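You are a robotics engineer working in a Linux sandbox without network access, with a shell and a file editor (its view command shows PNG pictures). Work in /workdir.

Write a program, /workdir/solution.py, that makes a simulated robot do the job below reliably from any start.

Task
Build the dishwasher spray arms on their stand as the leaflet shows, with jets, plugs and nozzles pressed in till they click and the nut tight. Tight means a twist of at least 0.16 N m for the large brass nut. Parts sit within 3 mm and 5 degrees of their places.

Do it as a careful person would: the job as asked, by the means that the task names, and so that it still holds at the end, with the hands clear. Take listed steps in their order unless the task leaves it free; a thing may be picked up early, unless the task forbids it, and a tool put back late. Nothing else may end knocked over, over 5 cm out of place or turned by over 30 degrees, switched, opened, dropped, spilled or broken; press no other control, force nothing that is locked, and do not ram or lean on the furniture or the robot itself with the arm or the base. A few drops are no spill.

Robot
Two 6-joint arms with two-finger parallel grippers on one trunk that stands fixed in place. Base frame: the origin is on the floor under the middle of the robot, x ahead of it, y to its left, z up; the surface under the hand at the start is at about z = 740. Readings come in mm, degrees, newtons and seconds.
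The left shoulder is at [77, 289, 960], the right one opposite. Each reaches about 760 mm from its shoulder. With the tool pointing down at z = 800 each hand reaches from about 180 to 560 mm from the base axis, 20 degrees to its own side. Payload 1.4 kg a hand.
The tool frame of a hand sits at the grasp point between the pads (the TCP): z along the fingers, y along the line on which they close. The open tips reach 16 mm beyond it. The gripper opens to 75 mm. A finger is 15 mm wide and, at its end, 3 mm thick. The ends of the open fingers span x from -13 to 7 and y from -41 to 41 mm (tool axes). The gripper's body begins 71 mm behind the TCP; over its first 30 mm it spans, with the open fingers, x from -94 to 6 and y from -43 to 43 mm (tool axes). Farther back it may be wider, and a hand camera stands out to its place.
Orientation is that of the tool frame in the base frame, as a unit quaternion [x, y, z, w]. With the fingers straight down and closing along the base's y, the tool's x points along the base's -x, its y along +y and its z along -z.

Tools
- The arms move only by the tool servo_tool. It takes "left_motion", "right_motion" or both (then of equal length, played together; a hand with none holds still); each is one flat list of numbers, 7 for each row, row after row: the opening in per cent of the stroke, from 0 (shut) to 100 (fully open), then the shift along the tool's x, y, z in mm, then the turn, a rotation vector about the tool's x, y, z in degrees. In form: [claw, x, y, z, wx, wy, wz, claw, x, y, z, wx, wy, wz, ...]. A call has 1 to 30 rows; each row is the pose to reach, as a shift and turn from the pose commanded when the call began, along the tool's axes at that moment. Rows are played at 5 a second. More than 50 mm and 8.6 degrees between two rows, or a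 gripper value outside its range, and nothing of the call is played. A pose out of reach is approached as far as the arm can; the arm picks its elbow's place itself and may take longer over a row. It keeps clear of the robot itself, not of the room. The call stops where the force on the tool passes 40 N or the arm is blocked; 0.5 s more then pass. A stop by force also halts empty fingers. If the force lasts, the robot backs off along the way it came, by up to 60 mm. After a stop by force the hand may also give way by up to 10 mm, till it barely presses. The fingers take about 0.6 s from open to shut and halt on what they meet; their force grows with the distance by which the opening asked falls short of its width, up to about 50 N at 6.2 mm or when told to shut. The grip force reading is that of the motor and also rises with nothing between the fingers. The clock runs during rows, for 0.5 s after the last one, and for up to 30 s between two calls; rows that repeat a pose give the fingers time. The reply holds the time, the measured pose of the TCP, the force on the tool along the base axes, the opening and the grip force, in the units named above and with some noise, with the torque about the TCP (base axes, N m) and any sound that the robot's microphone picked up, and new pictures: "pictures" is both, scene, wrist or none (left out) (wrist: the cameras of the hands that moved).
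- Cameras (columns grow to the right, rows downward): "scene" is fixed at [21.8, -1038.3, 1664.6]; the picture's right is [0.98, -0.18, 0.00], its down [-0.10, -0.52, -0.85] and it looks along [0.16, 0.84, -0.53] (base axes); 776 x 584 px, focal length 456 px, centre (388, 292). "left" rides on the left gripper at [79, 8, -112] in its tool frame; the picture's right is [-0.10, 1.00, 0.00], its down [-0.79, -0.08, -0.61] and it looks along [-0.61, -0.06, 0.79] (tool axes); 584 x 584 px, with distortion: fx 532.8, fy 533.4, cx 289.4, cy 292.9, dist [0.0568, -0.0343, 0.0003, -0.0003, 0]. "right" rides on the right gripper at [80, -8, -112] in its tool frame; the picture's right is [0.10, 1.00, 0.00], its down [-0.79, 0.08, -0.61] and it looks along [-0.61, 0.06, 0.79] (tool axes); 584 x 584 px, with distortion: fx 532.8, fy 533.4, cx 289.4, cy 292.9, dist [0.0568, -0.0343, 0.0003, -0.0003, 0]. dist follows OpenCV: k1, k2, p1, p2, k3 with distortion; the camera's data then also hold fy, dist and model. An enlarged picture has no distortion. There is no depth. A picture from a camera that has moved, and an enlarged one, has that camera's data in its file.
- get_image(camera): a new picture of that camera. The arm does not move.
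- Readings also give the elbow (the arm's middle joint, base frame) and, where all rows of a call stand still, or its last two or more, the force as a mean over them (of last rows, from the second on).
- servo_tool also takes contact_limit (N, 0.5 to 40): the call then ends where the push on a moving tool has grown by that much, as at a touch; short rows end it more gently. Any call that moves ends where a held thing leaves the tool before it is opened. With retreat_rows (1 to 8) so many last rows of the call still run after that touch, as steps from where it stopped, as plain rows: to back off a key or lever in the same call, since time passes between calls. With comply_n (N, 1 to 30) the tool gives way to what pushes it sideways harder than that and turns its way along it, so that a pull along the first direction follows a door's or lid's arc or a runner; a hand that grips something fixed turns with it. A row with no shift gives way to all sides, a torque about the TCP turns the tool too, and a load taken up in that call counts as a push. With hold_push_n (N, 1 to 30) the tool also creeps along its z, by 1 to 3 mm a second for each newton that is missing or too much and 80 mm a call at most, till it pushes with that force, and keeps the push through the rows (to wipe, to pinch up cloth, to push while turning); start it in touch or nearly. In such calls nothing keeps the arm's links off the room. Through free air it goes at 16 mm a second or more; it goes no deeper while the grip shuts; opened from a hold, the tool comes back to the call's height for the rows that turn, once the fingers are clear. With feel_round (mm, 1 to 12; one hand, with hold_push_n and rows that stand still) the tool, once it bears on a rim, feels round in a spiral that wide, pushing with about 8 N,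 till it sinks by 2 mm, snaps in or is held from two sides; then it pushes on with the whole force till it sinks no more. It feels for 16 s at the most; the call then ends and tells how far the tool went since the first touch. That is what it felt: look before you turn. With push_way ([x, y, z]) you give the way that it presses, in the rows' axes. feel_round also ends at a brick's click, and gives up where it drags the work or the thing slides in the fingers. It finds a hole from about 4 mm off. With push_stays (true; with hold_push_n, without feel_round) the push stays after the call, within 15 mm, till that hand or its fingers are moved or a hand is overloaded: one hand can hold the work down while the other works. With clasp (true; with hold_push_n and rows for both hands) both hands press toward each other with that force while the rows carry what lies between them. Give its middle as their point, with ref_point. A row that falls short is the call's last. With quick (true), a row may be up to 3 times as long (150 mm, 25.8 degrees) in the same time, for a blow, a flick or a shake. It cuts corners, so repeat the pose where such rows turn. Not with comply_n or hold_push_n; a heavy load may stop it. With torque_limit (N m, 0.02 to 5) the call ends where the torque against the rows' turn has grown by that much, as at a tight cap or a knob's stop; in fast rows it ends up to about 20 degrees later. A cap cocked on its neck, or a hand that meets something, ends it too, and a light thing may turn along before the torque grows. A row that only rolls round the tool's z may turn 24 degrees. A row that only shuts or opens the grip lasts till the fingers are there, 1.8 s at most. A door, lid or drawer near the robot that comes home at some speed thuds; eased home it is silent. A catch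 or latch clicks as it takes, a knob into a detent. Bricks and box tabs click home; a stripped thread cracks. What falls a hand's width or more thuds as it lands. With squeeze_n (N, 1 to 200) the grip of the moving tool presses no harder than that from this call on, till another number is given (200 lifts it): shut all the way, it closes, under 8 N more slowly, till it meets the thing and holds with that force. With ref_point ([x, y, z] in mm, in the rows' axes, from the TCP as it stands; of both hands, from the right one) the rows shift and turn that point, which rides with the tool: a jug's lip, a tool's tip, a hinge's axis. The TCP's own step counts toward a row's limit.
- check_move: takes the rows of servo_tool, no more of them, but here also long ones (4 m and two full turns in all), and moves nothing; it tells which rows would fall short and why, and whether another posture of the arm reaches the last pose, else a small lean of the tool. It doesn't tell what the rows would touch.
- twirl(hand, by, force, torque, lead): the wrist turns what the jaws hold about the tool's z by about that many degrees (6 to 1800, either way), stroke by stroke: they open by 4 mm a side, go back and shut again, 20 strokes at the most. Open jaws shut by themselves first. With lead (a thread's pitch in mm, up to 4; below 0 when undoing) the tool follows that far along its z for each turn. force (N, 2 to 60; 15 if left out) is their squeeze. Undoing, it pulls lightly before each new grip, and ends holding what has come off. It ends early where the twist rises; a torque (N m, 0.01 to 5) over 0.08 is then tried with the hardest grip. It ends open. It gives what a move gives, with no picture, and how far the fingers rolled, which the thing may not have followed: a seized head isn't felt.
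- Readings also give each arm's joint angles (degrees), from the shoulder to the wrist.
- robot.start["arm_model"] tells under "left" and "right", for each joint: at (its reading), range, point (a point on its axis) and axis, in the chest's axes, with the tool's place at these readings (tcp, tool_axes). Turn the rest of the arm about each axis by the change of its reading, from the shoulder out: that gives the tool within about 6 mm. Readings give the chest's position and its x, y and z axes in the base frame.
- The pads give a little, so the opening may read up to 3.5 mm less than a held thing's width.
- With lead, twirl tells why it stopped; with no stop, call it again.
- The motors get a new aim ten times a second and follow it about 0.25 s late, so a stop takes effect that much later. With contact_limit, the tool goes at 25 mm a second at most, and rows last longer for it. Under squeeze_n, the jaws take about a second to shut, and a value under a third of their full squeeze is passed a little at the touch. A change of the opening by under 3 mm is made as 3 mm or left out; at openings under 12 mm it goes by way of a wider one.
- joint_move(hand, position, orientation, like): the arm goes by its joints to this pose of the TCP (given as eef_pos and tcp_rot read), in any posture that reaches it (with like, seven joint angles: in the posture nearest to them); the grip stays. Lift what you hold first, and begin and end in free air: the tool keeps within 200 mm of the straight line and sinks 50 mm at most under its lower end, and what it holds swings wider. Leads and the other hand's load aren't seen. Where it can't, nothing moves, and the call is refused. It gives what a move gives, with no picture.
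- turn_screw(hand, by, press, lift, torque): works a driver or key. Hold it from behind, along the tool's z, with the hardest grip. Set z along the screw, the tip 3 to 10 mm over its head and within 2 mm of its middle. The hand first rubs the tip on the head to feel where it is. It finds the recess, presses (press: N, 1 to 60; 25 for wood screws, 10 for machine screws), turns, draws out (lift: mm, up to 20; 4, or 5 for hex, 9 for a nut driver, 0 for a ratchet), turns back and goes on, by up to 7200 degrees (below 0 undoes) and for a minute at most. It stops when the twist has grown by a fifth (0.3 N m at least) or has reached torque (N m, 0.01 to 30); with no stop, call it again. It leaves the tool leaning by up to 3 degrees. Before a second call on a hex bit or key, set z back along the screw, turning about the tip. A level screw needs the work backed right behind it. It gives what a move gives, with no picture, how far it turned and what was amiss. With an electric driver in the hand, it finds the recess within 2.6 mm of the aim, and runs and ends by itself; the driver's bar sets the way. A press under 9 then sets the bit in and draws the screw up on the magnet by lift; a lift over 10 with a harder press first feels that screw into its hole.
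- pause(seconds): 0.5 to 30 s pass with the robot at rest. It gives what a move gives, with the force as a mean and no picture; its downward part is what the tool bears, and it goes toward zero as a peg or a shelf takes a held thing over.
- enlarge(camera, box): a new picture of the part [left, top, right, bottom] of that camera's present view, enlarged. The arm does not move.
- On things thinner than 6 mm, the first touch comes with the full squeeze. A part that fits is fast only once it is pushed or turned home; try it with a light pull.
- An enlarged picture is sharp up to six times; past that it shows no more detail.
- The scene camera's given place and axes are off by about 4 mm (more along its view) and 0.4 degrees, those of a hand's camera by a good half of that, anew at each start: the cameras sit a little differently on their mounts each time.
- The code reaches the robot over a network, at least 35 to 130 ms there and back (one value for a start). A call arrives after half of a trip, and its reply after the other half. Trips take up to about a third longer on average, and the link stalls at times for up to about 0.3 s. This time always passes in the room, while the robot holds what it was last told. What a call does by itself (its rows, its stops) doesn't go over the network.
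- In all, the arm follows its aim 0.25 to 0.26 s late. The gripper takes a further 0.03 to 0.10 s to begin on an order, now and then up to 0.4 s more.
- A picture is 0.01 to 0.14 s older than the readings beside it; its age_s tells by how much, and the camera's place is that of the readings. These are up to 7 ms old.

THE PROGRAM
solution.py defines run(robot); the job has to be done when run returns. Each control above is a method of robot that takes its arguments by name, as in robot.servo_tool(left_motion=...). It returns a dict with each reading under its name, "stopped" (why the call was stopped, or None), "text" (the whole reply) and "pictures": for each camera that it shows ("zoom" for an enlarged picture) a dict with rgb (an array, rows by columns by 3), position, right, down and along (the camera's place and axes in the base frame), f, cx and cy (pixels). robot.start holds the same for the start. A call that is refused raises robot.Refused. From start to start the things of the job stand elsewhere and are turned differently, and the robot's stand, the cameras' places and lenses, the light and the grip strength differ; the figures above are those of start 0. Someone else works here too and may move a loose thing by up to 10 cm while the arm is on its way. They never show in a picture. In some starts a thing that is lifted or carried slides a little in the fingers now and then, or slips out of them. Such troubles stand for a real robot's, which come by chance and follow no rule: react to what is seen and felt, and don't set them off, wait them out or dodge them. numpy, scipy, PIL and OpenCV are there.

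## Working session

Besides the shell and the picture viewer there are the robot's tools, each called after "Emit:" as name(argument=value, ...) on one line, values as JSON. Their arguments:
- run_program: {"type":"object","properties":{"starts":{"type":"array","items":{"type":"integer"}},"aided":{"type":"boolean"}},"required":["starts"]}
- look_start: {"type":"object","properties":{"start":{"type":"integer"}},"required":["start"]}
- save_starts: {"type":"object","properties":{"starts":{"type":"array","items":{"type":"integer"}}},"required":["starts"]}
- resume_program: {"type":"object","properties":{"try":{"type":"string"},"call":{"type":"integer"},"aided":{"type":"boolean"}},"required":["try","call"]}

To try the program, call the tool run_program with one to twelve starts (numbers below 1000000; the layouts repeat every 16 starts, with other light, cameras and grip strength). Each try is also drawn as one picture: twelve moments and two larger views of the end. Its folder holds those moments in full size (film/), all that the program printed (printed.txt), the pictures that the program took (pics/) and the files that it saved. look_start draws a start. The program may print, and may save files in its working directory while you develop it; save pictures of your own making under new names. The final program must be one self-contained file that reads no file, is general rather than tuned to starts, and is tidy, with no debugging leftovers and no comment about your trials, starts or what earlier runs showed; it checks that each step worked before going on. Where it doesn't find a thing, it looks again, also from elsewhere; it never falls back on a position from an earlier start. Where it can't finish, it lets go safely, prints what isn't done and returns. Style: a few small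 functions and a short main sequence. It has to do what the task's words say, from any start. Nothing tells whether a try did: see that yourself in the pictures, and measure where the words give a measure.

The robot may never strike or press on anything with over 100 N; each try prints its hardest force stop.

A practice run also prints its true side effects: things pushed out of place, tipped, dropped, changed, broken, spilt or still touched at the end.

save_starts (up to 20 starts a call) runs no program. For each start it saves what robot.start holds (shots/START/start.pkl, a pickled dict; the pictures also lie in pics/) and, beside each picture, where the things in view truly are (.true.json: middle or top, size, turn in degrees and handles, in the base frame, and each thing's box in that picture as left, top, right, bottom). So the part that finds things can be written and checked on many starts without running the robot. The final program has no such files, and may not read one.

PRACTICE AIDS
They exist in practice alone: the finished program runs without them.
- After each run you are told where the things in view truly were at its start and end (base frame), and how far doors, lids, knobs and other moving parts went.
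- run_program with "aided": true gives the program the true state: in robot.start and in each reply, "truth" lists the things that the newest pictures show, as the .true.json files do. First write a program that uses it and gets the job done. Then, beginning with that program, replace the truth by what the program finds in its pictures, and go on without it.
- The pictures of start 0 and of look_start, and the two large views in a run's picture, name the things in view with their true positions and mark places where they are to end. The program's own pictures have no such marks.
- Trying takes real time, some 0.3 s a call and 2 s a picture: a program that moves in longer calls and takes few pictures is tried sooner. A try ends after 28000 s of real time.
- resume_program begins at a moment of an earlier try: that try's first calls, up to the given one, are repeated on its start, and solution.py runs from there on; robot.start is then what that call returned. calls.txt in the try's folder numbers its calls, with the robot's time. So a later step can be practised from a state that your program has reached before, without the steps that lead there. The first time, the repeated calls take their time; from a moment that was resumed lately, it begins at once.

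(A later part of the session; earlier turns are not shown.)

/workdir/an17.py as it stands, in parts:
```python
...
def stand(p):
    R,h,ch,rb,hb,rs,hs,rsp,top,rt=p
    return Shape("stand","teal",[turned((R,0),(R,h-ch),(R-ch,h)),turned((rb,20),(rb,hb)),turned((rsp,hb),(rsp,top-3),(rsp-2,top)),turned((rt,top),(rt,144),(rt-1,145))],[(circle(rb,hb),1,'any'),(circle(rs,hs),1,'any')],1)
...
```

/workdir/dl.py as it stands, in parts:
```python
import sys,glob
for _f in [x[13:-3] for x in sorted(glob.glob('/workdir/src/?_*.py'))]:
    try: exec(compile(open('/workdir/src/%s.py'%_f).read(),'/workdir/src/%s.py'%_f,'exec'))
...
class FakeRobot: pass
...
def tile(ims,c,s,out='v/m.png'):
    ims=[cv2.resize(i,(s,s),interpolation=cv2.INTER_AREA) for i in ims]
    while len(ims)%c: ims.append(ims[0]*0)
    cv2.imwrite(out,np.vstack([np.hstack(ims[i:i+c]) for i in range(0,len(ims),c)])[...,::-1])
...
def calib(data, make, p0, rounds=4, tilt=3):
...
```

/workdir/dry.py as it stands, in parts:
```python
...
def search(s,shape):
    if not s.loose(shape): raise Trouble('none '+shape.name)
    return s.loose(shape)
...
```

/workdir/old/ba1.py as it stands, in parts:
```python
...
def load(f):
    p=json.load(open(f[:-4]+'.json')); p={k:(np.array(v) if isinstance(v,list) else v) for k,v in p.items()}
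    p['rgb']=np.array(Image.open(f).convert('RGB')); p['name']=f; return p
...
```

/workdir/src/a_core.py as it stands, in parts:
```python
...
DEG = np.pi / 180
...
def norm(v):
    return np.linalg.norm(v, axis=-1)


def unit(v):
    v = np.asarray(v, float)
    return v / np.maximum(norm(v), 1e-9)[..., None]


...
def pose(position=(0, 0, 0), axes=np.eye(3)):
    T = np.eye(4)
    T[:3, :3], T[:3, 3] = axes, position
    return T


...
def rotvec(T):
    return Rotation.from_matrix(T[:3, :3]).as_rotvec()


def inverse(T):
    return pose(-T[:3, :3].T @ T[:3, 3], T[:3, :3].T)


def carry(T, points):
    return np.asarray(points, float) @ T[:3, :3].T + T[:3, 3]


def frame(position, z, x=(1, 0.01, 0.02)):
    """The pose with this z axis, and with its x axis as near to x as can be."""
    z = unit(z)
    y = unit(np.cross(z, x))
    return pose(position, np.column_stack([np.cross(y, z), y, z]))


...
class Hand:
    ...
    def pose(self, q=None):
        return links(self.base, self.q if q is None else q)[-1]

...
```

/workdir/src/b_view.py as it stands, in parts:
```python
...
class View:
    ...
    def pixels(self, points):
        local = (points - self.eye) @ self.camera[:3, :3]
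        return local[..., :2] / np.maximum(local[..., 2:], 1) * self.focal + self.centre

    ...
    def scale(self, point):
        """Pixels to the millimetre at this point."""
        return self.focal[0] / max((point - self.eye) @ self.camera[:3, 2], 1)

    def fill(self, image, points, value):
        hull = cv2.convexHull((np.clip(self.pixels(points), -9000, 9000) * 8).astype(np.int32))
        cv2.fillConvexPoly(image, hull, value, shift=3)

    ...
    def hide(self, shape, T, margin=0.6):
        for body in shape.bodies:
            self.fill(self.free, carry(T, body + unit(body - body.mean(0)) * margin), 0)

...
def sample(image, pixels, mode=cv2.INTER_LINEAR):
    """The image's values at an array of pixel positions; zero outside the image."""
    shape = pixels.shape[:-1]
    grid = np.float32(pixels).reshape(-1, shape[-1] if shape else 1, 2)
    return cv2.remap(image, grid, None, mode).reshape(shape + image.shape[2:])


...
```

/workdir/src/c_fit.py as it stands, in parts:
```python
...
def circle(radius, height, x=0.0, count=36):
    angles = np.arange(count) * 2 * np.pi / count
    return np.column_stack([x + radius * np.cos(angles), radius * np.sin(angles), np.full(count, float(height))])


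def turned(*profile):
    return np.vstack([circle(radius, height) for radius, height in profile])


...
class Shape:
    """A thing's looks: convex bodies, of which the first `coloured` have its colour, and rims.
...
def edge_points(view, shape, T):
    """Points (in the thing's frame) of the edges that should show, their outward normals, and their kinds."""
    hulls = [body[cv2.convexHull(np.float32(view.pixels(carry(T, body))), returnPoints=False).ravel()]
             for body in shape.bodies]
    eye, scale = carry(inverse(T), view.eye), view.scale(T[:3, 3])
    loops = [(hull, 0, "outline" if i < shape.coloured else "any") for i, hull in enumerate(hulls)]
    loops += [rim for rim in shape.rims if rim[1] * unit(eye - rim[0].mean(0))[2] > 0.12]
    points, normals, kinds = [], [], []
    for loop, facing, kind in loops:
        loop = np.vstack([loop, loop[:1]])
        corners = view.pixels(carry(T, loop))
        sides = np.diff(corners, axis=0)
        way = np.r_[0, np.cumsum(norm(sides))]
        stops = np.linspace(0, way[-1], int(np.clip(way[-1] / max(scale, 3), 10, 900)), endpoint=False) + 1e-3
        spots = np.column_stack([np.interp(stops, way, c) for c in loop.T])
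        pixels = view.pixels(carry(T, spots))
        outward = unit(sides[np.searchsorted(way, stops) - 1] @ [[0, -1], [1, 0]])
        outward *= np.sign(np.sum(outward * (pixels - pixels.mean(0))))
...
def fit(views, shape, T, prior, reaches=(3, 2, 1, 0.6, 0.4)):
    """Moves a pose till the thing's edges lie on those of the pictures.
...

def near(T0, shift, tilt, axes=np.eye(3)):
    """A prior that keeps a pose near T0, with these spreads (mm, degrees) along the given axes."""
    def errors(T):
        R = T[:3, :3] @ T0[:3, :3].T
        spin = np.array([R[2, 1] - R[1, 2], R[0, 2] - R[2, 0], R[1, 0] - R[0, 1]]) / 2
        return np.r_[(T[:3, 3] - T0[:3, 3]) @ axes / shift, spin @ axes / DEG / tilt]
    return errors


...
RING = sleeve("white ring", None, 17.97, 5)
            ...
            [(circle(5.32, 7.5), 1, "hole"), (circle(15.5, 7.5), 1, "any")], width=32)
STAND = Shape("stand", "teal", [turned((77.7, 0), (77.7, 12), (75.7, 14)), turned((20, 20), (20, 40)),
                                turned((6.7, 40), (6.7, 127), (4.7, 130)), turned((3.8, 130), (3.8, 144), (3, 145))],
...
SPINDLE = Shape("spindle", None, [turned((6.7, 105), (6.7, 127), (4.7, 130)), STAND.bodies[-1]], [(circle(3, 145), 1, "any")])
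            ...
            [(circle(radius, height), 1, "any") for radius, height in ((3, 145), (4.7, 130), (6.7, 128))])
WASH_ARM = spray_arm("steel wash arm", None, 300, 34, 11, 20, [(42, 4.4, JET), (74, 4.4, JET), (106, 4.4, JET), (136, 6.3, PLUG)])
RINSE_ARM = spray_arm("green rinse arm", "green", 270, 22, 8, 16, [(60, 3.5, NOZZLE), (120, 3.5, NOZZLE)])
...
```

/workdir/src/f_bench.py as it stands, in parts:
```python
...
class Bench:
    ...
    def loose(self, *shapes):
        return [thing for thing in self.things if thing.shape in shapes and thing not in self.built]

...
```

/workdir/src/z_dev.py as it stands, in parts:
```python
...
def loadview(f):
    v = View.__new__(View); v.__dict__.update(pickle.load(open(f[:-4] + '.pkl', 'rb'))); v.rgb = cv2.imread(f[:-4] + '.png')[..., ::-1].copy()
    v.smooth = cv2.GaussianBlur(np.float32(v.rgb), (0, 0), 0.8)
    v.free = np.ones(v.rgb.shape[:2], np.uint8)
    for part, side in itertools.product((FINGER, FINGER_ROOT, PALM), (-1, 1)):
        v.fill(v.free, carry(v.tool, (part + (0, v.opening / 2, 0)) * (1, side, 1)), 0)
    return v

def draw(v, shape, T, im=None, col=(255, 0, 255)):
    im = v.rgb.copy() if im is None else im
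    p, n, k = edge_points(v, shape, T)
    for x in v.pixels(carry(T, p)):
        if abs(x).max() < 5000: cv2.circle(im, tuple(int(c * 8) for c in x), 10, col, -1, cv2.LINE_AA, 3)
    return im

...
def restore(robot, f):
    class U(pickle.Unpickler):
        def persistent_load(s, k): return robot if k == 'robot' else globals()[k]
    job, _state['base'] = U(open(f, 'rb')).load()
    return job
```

View /workdir/v/m.png

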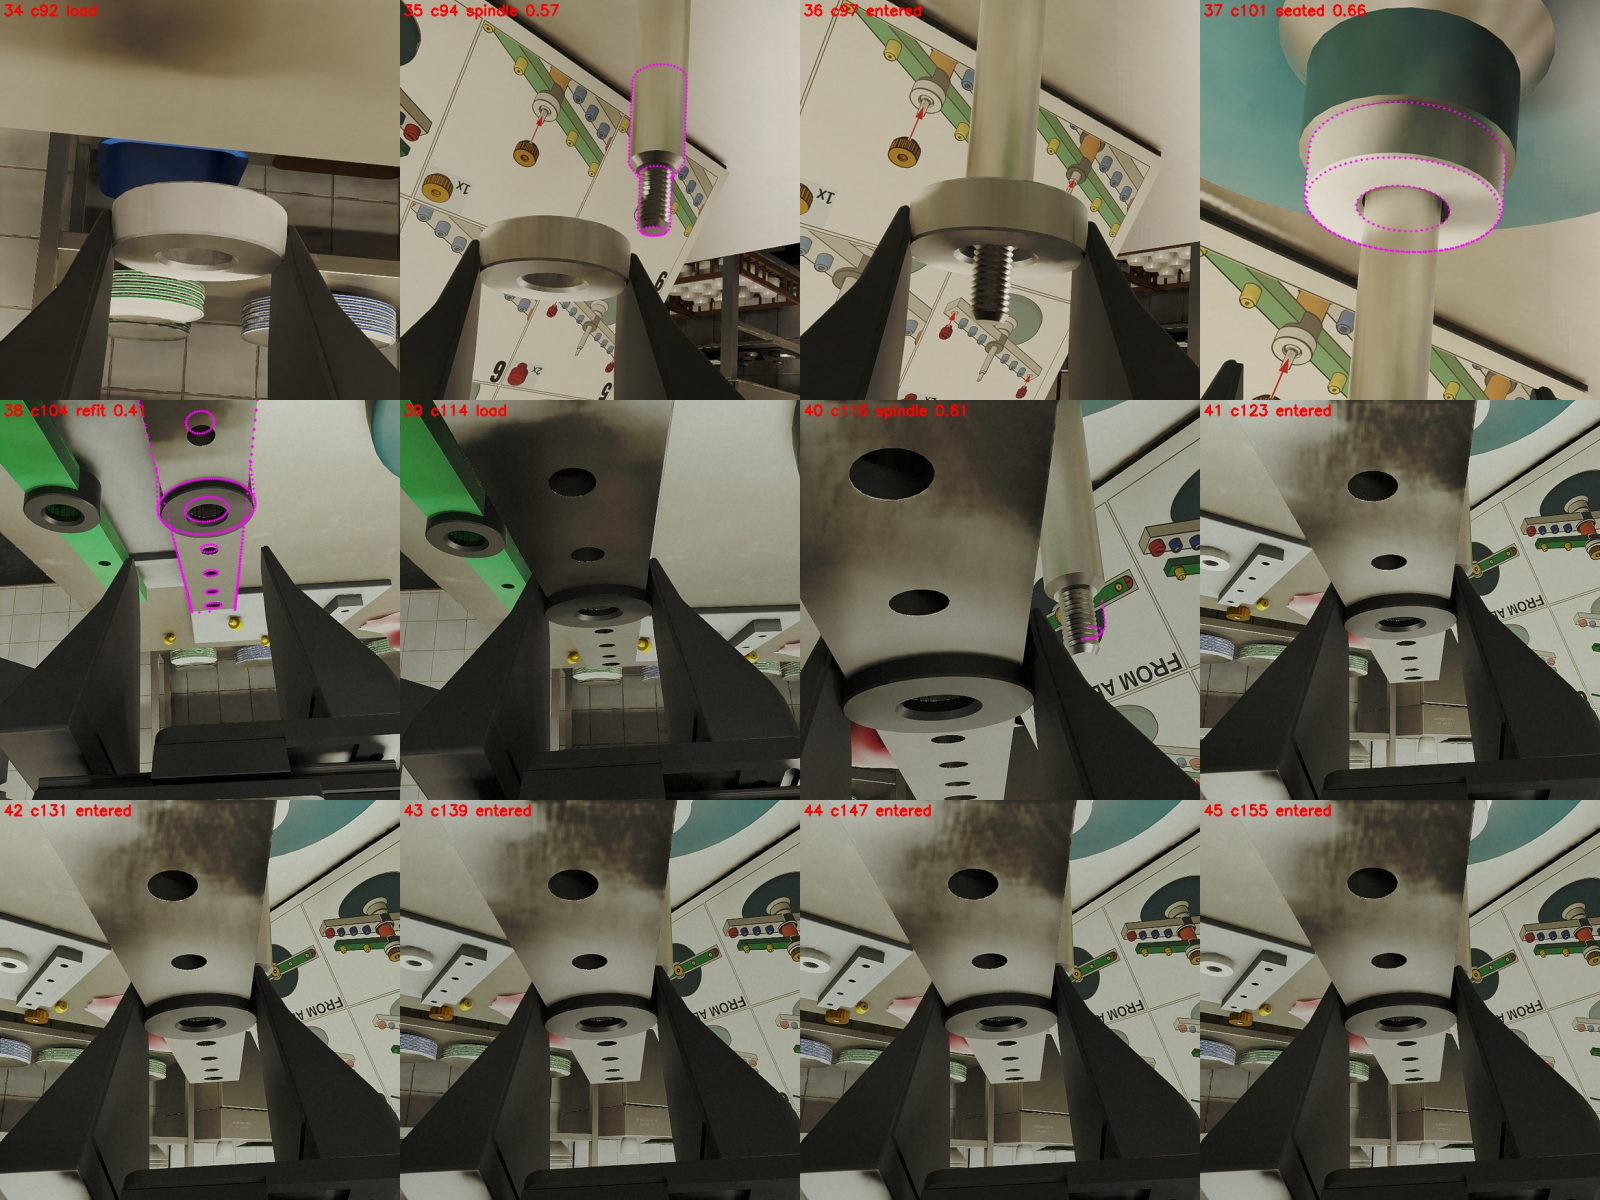

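```bash
cd /workdir; cat > t.py <<'E'
exec(open('dl.py').read())
for s in (41,44,45,46,47):
    L=pickle.load(open('runs/036_start%d/log.pkl'%s,'rb'))
    txt=open('runs/036_start%d/notes.txt'%s).read()
    m=re.search(r'\[(\d+) \d+s\] gripped (\w+) \S+ 39',txt); c=int(m[1]); h=m[2]
    print(s,h)
    for i in range(c-2,c+10):
        n,k,o=L[i]
        if n=='servo_tool' and h+'_motion' in k: print('  ',i,len(k[h+'_motion'])//7,o[h+'_eef_pos'],o[h+'_wrist_force'],o[h+'_moment'])
E
python t.py | head -48
```

```text
41 right
   107 1 [382.5, -73.3, 768.4] [0.4, 0.7, 0.2] [0.01, 0.12, -0.04]
   108 5 [382.5, -73.3, 768.4] [-0.1, 0.7, 1.7] [-0.04, -0.14, -0.03]
   109 6 [375.1, -76.9, 800.0] [-0.1, 0.4, -6.1] [0.04, -0.02, 0.02]
   111 12 [495.2, -60.1, 889.7] [-0.1, 0.3, 0.0] [-0.01, 0.12, 0.06]
   113 7 [500.7, -73.7, 885.1] [-10.8, -1.2, -2.8] [-0.03, -0.06, -0.1]
   114 1 [501.0, -74.5, 885.3] [3.0, 2.1, -1.6] [0.03, 0.02, -0.03]
   115 1 [501.5, -74.4, 885.4] [3.0, 3.4, -3.0] [0.11, 0.08, 0.02]
   116 1 [501.4, -74.3, 887.4] [5.5, 3.8, -3.0] [0.08, 0.14, 0.04]
   117 1 [501.2, -74.1, 890.1] [4.7, 4.8, -3.8] [-0.03, 0.11, -0.11]
   118 10 [500.1, -74.2, 880.9] [-6.0, -2.4, 11.7] [-0.13, -0.41, -0.06]
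44 right
   116 1 [387.3, -14.8, 782.0] [-1.0, -1.2, 0.5] [0.04, 0.0, 0.04]
   117 5 [388.0, -14.7, 782.4] [1.5, 0.4, 1.0] [-0.04, 0.03, -0.02]
   118 6 [381.4, -20.5, 813.1] [-0.7, 0.1, -5.5] [0.09, -0.08, 0.02]
   120 14 [496.1, -47.5, 910.6] [-0.2, 0.5, 0.6] [-0.01, 0.07, 0.09]
   122 17 [328.9, -10.9, 876.2] [-0.1, -2.2, -0.4] [0.11, 0.04, 0.06]
   124 27 [473.2, -258.2, 878.5] [-5.9, 2.5, -2.4] [-0.06, 0.1, -0.08]
   126 27 [328.9, -8.8, 878.2] [-1.9, -5.8, -1.8] [-0.04, 0.12, 0.04]
45 left
   114 1 [390.2, -3.4, 771.3] [0.6, 0.0, 1.1] [-0.03, 0.04, 0.0]
   115 5 [390.6, -4.3, 771.6] [0.9, -0.7, 0.7] [-0.02, 0.0, 0.02]
   116 6 [383.5, 1.4, 800.9] [-0.3, -0.6, -6.2] [-0.11, -0.03, 0.0]
   118 14 [489.2, 38.7, 892.2] [-0.1, 0.9, -0.6] [0.04, 0.12, -0.05]
   120 7 [499.0, 47.8, 895.0] [-11.3, 2.0, -1.3] [-0.02, -0.07, 0.09]
   121 1 [499.1, 48.2, 895.7] [0.3, -4.2, -2.5] [-0.03, 0.03, 0.05]
   122 1 [499.5, 48.6, 895.9] [0.5, -5.7, -2.9] [-0.02, 0.06, 0.05]
   123 1 [499.6, 48.7, 896.0] [2.2, -6.4, -2.9] [-0.03, 0.09, 0.04]
   124 1 [499.5, 49.0, 896.2] [3.1, -5.8, -3.4] [-0.03, 0.08, 0.05]
   125 10 [498.7, 48.4, 892.8] [-6.9, 1.3, 16.3] [0.24, -0.23, 0.17]
46 left
   110 1 [342.3, 50.7, 774.2] [-0.2, 1.0, 3.6] [0.07, 0.09, -0.06]
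   111 5 [342.8, 50.4, 775.0] [0.0, -0.2, 0.8] [0.05, -0.01, 0.02]
   112 6 [334.6, 55.6, 806.0] [-1.0, 0.2, -6.4] [-0.08, -0.04, -0.05]
   114 10 [445.8, 87.7, 898.9] [-0.7, 1.2, 0.3] [0.05, 0.11, -0.08]
   116 7 [454.6, 99.2, 894.4] [-8.6, 0.9, -3.7] [-0.03, -0.06, -0.02]
   117 1 [455.1, 99.6, 895.6] [0.6, -3.5, -4.5] [0.03, 0.1, -0.02]
   118 1 [456.1, 100.0, 899.4] [3.4, -5.3, -3.3] [0.07, 0.07, -0.08]
   119 1 [456.0, 100.3, 901.8] [3.7, -4.5, -2.7] [0.1, 0.12, -0.1]
   120 1 [456.2, 100.2, 902.6] [4.0, -5.2, -3.8] [0.1, 0.14, -0.08]
   121 10 [456.9, 97.2, 888.9] [-8.0, 0.8, 11.9] [0.13, -0.13, -0.05]
47 right
   103 1 [384.8, -0.0, 773.8] [-2.4, -2.0, 0.8] [-0.01, 0.07, 0.01]
   104 5 [385.1, 0.2, 774.1] [1.2, 2.4, 0.0] [-0.06, 0.07, -0.04]
   105 6 [376.0, -6.1, 804.2] [0.1, 0.2, -5.5] [0.08, -0.04, 0.01]
   107 15 [493.6, -32.5, 898.4] [0.0, 0.7, 0.3] [-0.03, 0.09, 0.08]
   109 7 [497.3, -38.8, 899.9] [-11.4, -1.1, 0.1] [-0.03, -0.06, -0.13]
   110 1 [497.6, -38.8, 901.3] [-1.4, 3.5, -0.7] [0.01, -0.03, -0.04]
```

```bash
cd /workdir; cat > t2.py <<'E'
exec(open('dl.py').read())
def tagged(d,name):
    out=[]
    for f in sorted(glob.glob(d+'/views/*.pkl')):
        t=pickle.load(open(f,'rb'))
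        if not isinstance(t['tag'],str) and any(n==name for n,_ in t['tag']): out.append((f,t))
    return out
def sp(r): return Shape('s',None,[turned((r,56),(r,100))])
for s in range(41,48):
    d='runs/036_start%d'%s
    c=int(re.search(r'\[(\d+) \d+s\] seated',open(d+'/notes.txt').read())[1])
    f,t=[x for x in tagged(d,'white ring') if x[1]['call']==c][0]
    v=loadview(f); T=t['tag'][0][1]
    # boss of the stand for scale
    T,sc=fit([v],RING,T,near(T,(3,3,3),(1,1,1)),(1,.6,.4,.3))
    z=T[:3,2]; side=unit(np.cross(z,T[:3,3]-v.eye)); xs=np.arange(-11,11,.02); ws=[]
    for h in (10,15,20,25):
        prof=np.mean([sample(v.smooth,v.pixels(T[:3,3]+z*(h+k)+xs[:,None]*side)) for k in np.arange(-2,2,.3)],0)
        g=norm(prof[8:]-prof[:-8]); x=xs[4:-4]
        a=x[np.argmax(g*(x<-5.2))]; b=x[np.argmax(g*(x>5.2))]; ws.append((b-a)/2)
    print(s,sc,np.round(ws,2),norm(T[:3,3]-v.eye))
E
python t2.py
```

```text
41 0.48470870939422667 [6.9  6.88 6.93 7.78] 174.31487037826287
42 0.4740837353085404 [6.78 6.84 6.89 6.86] 179.015564456742
43 0.6116854342632776 [6.95 6.96 6.94 7.95] 176.36117225146845
44 0.5728654838628275 [6.94 6.94 6.95 6.95] 180.13450846732022
45 0.6296431621011326 [6.85 6.9  6.91 7.03] 176.87291225499305
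46 0.6392497452587177 [6.9  6.93 6.9  6.9 ] 179.35373479589458
47 0.6342921778023765 [6.88 6.81 6.82 6.96] 177.3874588855574
```

```bash
cd /workdir; cat >> dl.py <<'E'
def tagged(d,name):
    out=[]
    for f in sorted(glob.glob(d+'/views/*.pkl')):
        t=pickle.load(open(f,'rb'))
        if not isinstance(t['tag'],str) and any(n==name for n,_ in t['tag']): out.append((f,t))
    return out
E
cat > t2.py <<'E'
exec(open('dl.py').read())
def mk(p):
    return Shape("spindle", None, [turned((6.93, 100), (6.93, 128+p[0]), (4.9+p[1], 130+p[4])), turned((3.9+p[2], 130+p[4]), (3.9+p[2], 144), (3+p[3], 145))], [(circle(3+p[3], 145), 1, "any")])
data=[]
for s in range(40,48):
    d='runs/036_start%d'%s
    for f,t in tagged(d,'spindle')[:2]:
        v=loadview(f); (n,L),(_,T)=t['tag']
        if n!='white ring': continue
        v.hide(RING,L)
        data.append((v,T))
p,Ts=calib(data,mk,np.zeros(5),rounds=4,tilt=.3)
print([ (T-d[1])[:3,3] for T,d in zip(Ts,data)])
tile([draw(v,mk(p),T) for (v,_),T in zip(data,Ts)][:6],3,584)
E
python t2.py
```

```text
[-0.82 -0.41 -0.11 -0.03 -0.28] +- [0.07 0.07 0.02 0.04 0.05] [0.71 0.74 0.73 0.64 0.4  0.54 0.68 0.69 0.62]
[array([ 3.74, -1.76, -1.34]), array([ 3.03, -1.52, -1.42]), array([ 1.04,  1.32, -1.16]), array([ 3.21,  3.83, -1.91]), array([ 2.68,  1.27, -0.88]), array([ 1.65,  5.6 , -2.35]), array([ 0.29,  1.14, -1.34]), array([-0.28,  1.3 , -0.99]), array([-0.  ,  0.24, -0.32])]
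```

View /workdir/v/m.png

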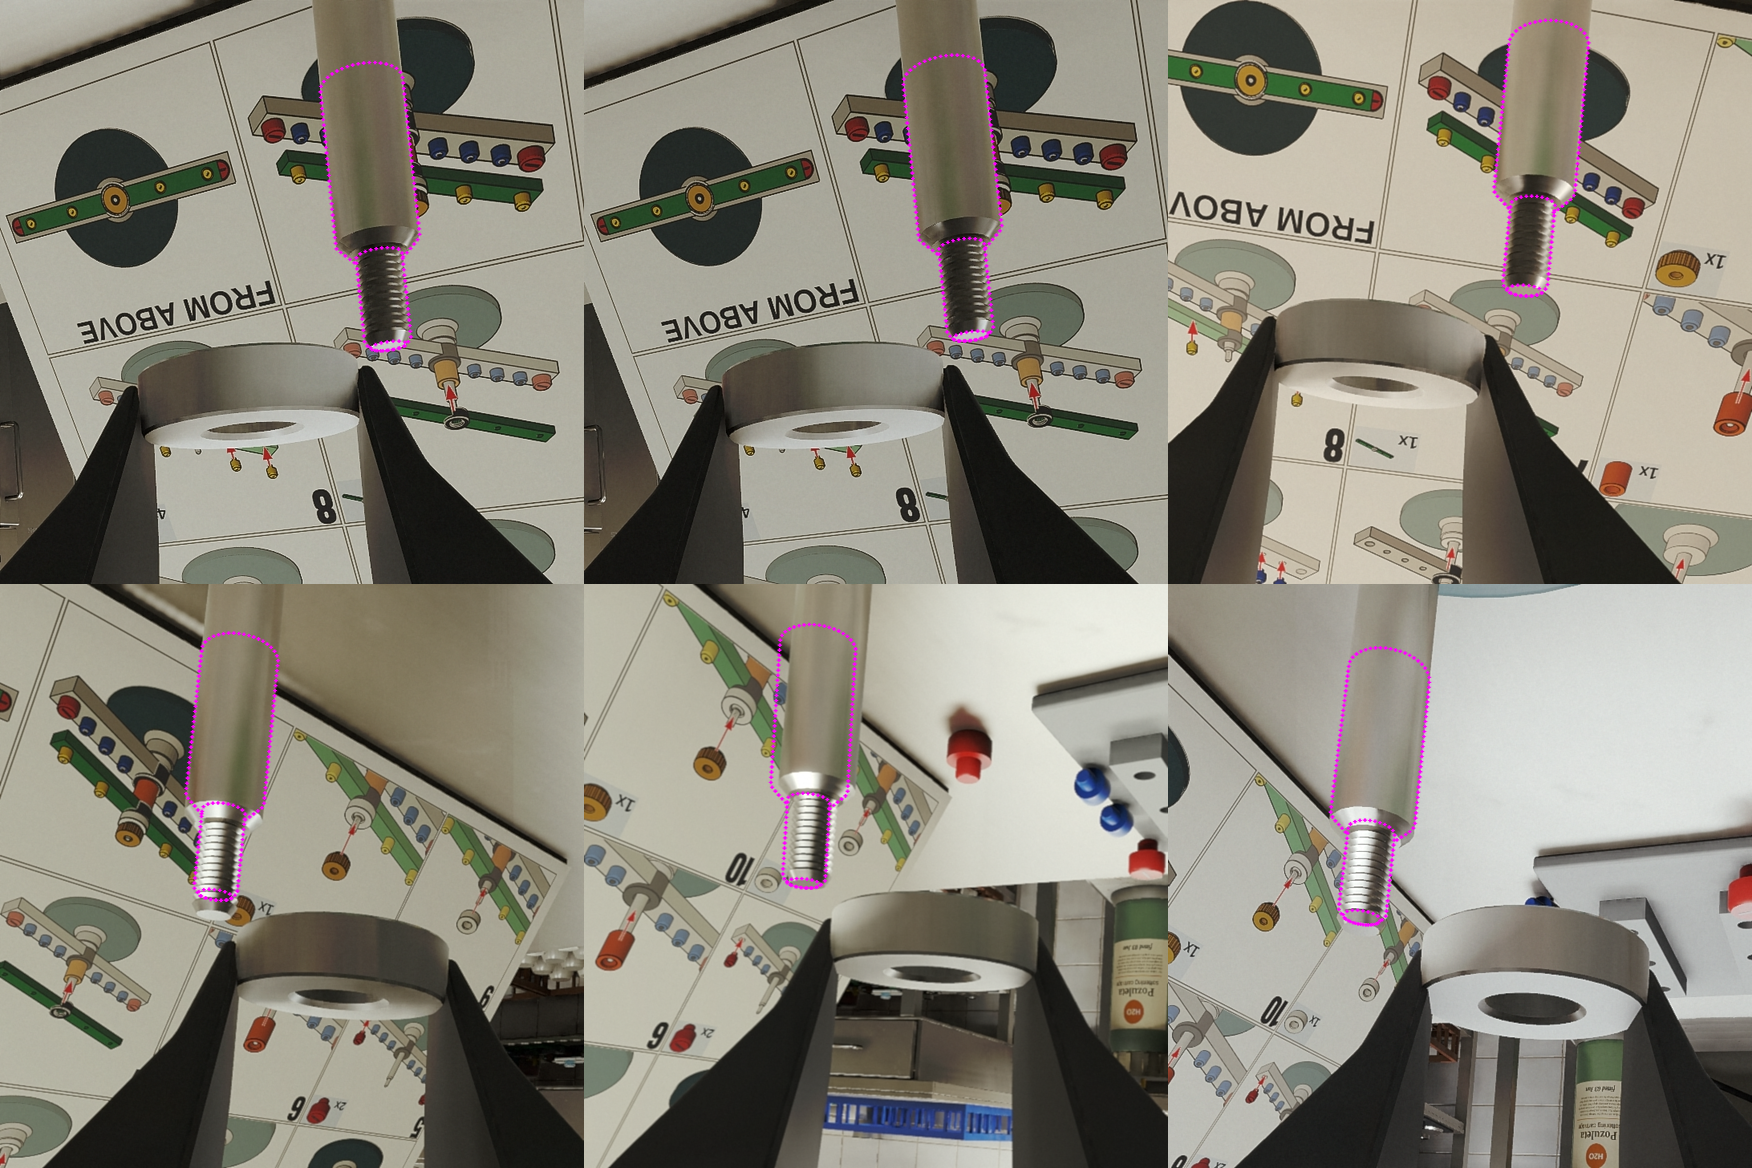

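```bash
cd /workdir; python - <<'E'
def sub(f,a,b,n=1):
    s=open(f).read(); assert s.count(a)>=1,(f,a); open(f,'w').write(s.replace(a,b) if n==0 else s.replace(a,b,n))
sub('src/c_fit.py','''def near(T0, shift''','''def seek(view, shape, T, reach, prior):
    """Like fit, but first tries all shifts across the line of sight, up to this reach."""
    points, normals, _ = edge_points(view, shape, T)
    if len(points) < 8:
        return T, 0.0
    step, steps = reach / 24, np.arange(-24, 25)
    axes = frame(view.eye, T[:3, 3] - view.eye)[:3, :2]
    shifts = np.dstack(np.meshgrid(steps, steps)).reshape(-1, 2) * step @ axes.T
    pixels = view.pixels(carry(T, points) + shifts[:, None])
    blur = max(step * view.scale(T[:3, 3]) * 0.8, 1)
    image = cv2.GaussianBlur(view.smooth, (0, 0), blur) * blur / 3
    across, down = (sample(cv2.Sobel(image, -1, *order), pixels) for order in ((1, 0), (0, 1)))
    a, b = normals[:, :1], normals[:, 1:]
    strength = np.maximum(norm(across * a + down * b) - norm(down * a - across * b), 0) * sample(view.free, pixels, cv2.INTER_NEAREST)
    total = np.float32(np.mean(strength / (strength + 14), axis=1)).reshape(len(steps), -1)
    peaks = (total * (total == cv2.dilate(total, np.ones((5, 5))))).ravel()
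    fits = [fit([view], shape, pose(shifts[i]) @ T, prior, (max(3 * step, 1.2), 1, 0.6, 0.4, 0.3))
            for i in np.argsort(-peaks)[:3] if peaks[i] >= 0.75 * peaks.max()]
    return max(fits, key=best_fit)


def near(T0, shift''')
s=open('src/c_fit.py').read()
i=s.index('STAND = Shape('); j=s.index('WASH_ARM = ')
s=s[:i]+'''SPINDLE = Shape("spindle", None, [turned((6.93, 40), (6.93, 127.3)), turned((6.93, 127.3), (4.5, 129.8)),
                                  turned((3.8, 129.8), (3.8, 144), (3, 145))], [(circle(3, 145), 1, "any")])
STAND = Shape("stand", "teal", [turned((77.7, 0), (77.7, 12), (75.7, 14)), turned((20, 20), (20, 40)), *SPINDLE.bodies],
              [(circle(20, 40), 1, "any"), (circle(26, 14.5), 1, "any")], 1)
PIN = Shape("spindle's end", None, STAND.bodies[-1:],
            [(circle(radius, height), 1, "any") for radius, height in ((3, 145), (4.7, 130), (6.7, 128))])
'''+s[j:]
open('src/c_fit.py','w').write(s)
E
cat > t2.py <<'E'
exec(open('dl.py').read())
def mk(p):
    return Shape("spindle", None, [turned((6.93, 40), (6.93, 127.3+p[0])), turned((6.93, 127.3+p[0]), (4.5+p[1], 129.8+p[4])), turned((3.8+p[2], 129.8+p[4]), (3.8+p[2], 144), (3+p[3], 145))], [(circle(3+p[3], 145), 1, "any")])
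data=[];ims=[]
for s in range(40,48):
    d='runs/036_start%d'%s
    b,_=restore(FakeRobot(),d+'/cp_02.pkl'); T0=b.stand.T
    for f,t in tagged(d,'spindle')[:2]:
        v=loadview(f); (n,L),(_,T)=t['tag']
        v.hide(RING if n=='white ring' else WASH_ARM,L); t0=time.time()
        T,sc=seek(v,SPINDLE,T0,10,near(T0,(3,3,3),(.2,.2,.2)))
        print(s,n,(T-T0)[:3,3],round(sc,2),round(time.time()-t0,2),v.camera[:3,2])
        ims.append(draw(v,SPINDLE,T))
        if n=='white ring': data.append((v,T))
p,Ts=calib(data,mk,np.zeros(5),rounds=3,tilt=.3)
tile(ims,5,400)
E
python t2.py
```

```text
40 white ring [ 0.77 -0.06 -2.77] 0.79 0.59 [ 0.91 -0.39 -0.1 ]
40 white ring [ 0.49 -0.23 -2.7 ] 0.83 0.3 [ 0.91 -0.39 -0.11]
41 white ring [-0.2   0.32 -0.49] 0.8 0.2 [ 0.99  0.05 -0.12]
41 steel wash arm [ 1.95  1.16 -1.43] 0.76 0.08 [ 0.55  0.77 -0.33]
42 white ring [-0.4   1.86  0.88] 0.78 0.2 [ 0.72  0.68 -0.14]
42 steel wash arm [0. 0. 0.] 0.0 0.0 [ 0.68 -0.65 -0.34]
43 white ring [-0.82  3.27 -0.18] 0.77 0.23 [ 0.45  0.89 -0.11]
44 white ring [-1.18 -0.76 -1.39] 0.74 0.37 [ 0.28  0.93 -0.23]
44 steel wash arm [0. 0. 0.] 0.0 0.0 [ 0.67  0.65 -0.36]
45 white ring [-0.9   2.3  -1.27] 0.76 0.23 [ 0.71  0.67 -0.22]
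45 steel wash arm [-1.16 -0.85  1.97] 0.68 0.2 [ 0.68 -0.65 -0.33]
46 white ring [-2.78  1.55 -0.84] 0.71 0.43 [ 0.71  0.68 -0.19]
46 steel wash arm [ 0.39 -1.12 -0.11] 0.63 0.11 [ 0.56 -0.76 -0.33]
47 white ring [-0.68 -0.14  1.69] 0.66 0.29 [ 0.82  0.54 -0.2 ]
47 steel wash arm [-0.69  0.59  1.91] 0.6 0.23 [ 0.78  0.52 -0.35]
[-0.16  0.07 -0.   -0.03 -0.33] +- [0.04 0.38 0.02 0.04 0.36] [0.81 0.84 0.83 0.8  0.78 0.77 0.81 0.74 0.67]
```

View /workdir/v/m.png

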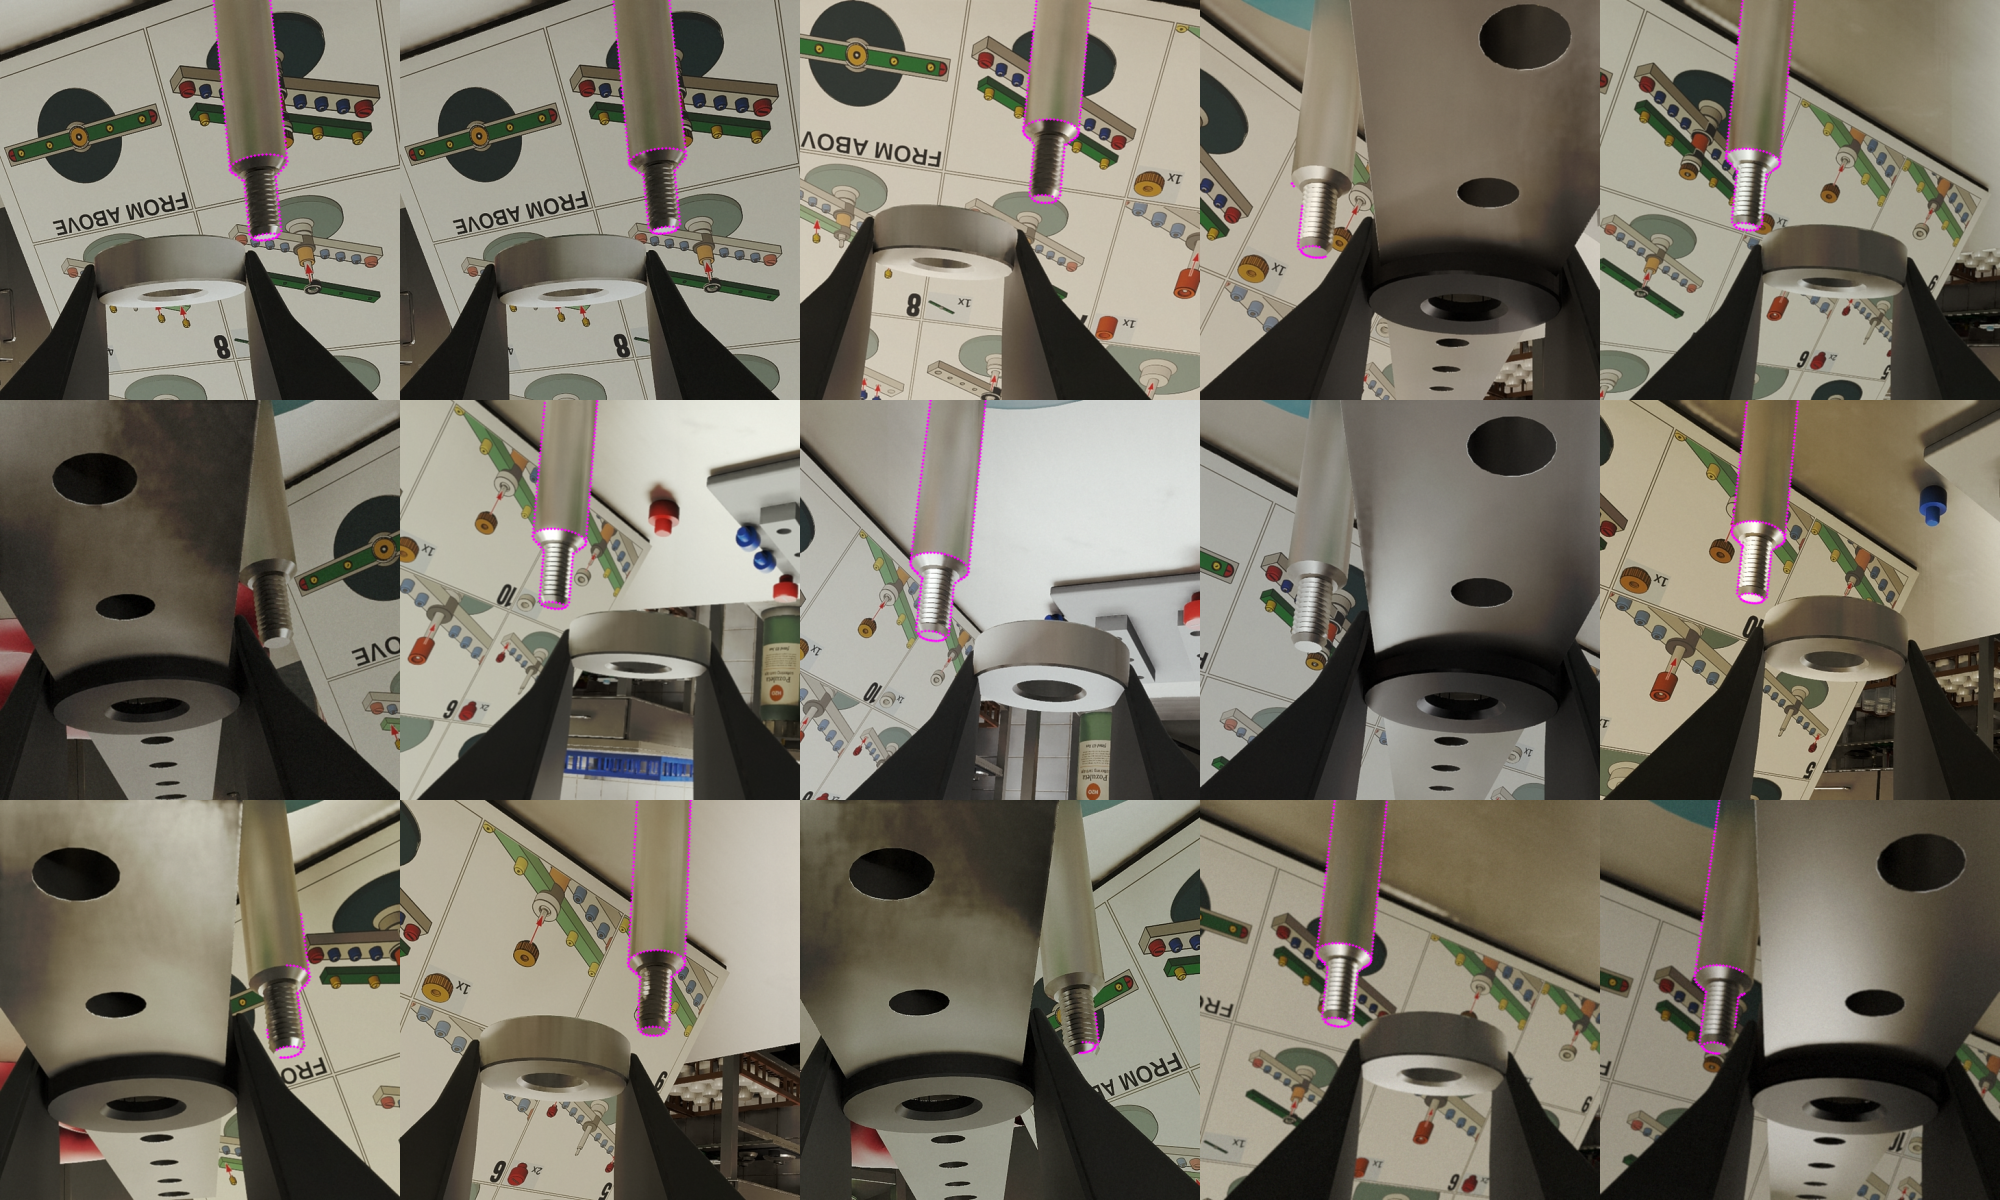

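```bash
cd /workdir; cat > ed.py <<'E'
def sub(f,a,b,n=1):
    f='/workdir/src/'+f+'.py'
    s=open(f).read(); assert s.count(a)>=1,(f,a); open(f,'w').write(s.replace(a,b) if n==0 else s.replace(a,b,n))
def span(f,a,b,new):
    f='/workdir/src/'+f+'.py'
    s=open(f).read(); i=s.index(a); j=s.index(b,i+1) if b else len(s); open(f,'w').write(s[:i]+new+s[j:])
E
python - <<'E'
from ed import *
sub('b_view','''    def fill(self''','''    def trimmed(self, T, points):
        """Points of a long thing, drawn in along its x axis where they would lie behind the camera."""
        slope = T[:3, 0] @ self.camera[:3, 2]
        lacking = np.maximum(30 - (carry(T, points) - self.eye) @ self.camera[:3, 2], 0)
        return points + np.outer(lacking, (1 / slope, 0, 0)) if abs(slope) > 0.3 else points

    def fill(self''')
sub('b_view','np.clip(self.pixels(points), -9000, 9000)','np.clip(self.pixels(points), -30000, 30000)')
sub('b_view','carry(T, body + unit(body - body.mean(0)) * margin)','carry(T, self.trimmed(T, body + unit(body - body.mean(0)) * margin))')
sub('c_fit','''             for body in shape.bodies]
    eye,''','''             for body in (view.trimmed(T, body) for body in shape.bodies)]
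    eye,''')
sub('c_fit','loop = np.vstack([loop, loop[:1]])','loop = view.trimmed(T, np.vstack([loop, loop[:1]]))')
E
cat > t2.py <<'E'
exec(open('dl.py').read())
ims=[]
for s in range(40,48):
    d='runs/036_start%d'%s
    b,_=restore(FakeRobot(),d+'/cp_02.pkl'); T0=b.stand.T
    for f,t in tagged(d,'spindle')[:2]:
        v=loadview(f); (n,L),(_,T)=t['tag']
        if n=='white ring': continue
        v.hide(WASH_ARM,L); t0=time.time()
        T,sc=seek(v,SPINDLE,T0,10,near(T0,(3,3,3),(.2,.2,.2)))
        print(s,n,(T-T0)[:3,3],round(sc,2),'hub over stand',L[2,3]-T0[2,3],L[:3,2]/DEG)
        ims.append(draw(v,SPINDLE,T))
    for f,t in tagged(d,'steel wash arm')[:1]:
        v=loadview(f); (n,L),=t['tag']; T0=b.loose(WASH_ARM)[0].T
        T,sc=seek(v,WASH_ARM,T0,10,near(T0,(4,4,3),(2,2,2)))
        print('   refit',(T-T0)[:3,3],rotvec(T@inverse(T0))/DEG,sc); ims.append(draw(v,WASH_ARM,T))
tile(ims,5,400)
E
python t2.py
```

```text
41 steel wash arm [-0.58  1.36 -0.87] 0.76 hub over stand 148.57817452050756 [ 1.79  1.65 57.24]
   refit [ 0.48  1.04 -4.08] [0.03 2.02 0.51] 0.6464444445869636
42 steel wash arm [-0.55 -0.82  1.09] 0.82 hub over stand 151.7411297811601 [ 2.17 -1.52 57.23]
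   refit [ 0.07 -1.79  0.95] [-0.    1.01  0.14] 0.6787663135833137
   refit [-4.    5.13  4.39] [-0.03  2.03  0.19] 0.6880516405488134
44 steel wash arm [-0.87 -0.06 -1.61] 0.78 hub over stand 148.13960197673623 [ 2.08  1.81 57.23]
   refit [-2.03  1.65 -0.46] [ 0.24  2.13 -0.11] 0.7019111055015641
45 steel wash arm [-0.4  -1.64  1.4 ] 0.77 hub over stand 149.601716450735 [ 2.25 -1.64 57.23]
   refit [-2.5  -4.61  2.03] [-0.32  1.63  0.05] 0.6674603679775276
46 steel wash arm [-1.78 -1.46  2.77] 0.77 hub over stand 150.83736890885518 [ 2.39 -1.81 57.22]
   refit [-0.49 -3.09  2.5 ] [-0.3   0.31 -0.37] 0.7288493213516741
47 steel wash arm [-0.42  0.67  1.73] 0.64 hub over stand 152.11771411420568 [ 2.16  1.97 57.22]
   refit [-0.24  2.29  1.17] [ 0.11  2.19 -0.05] 0.7019072399446932
```

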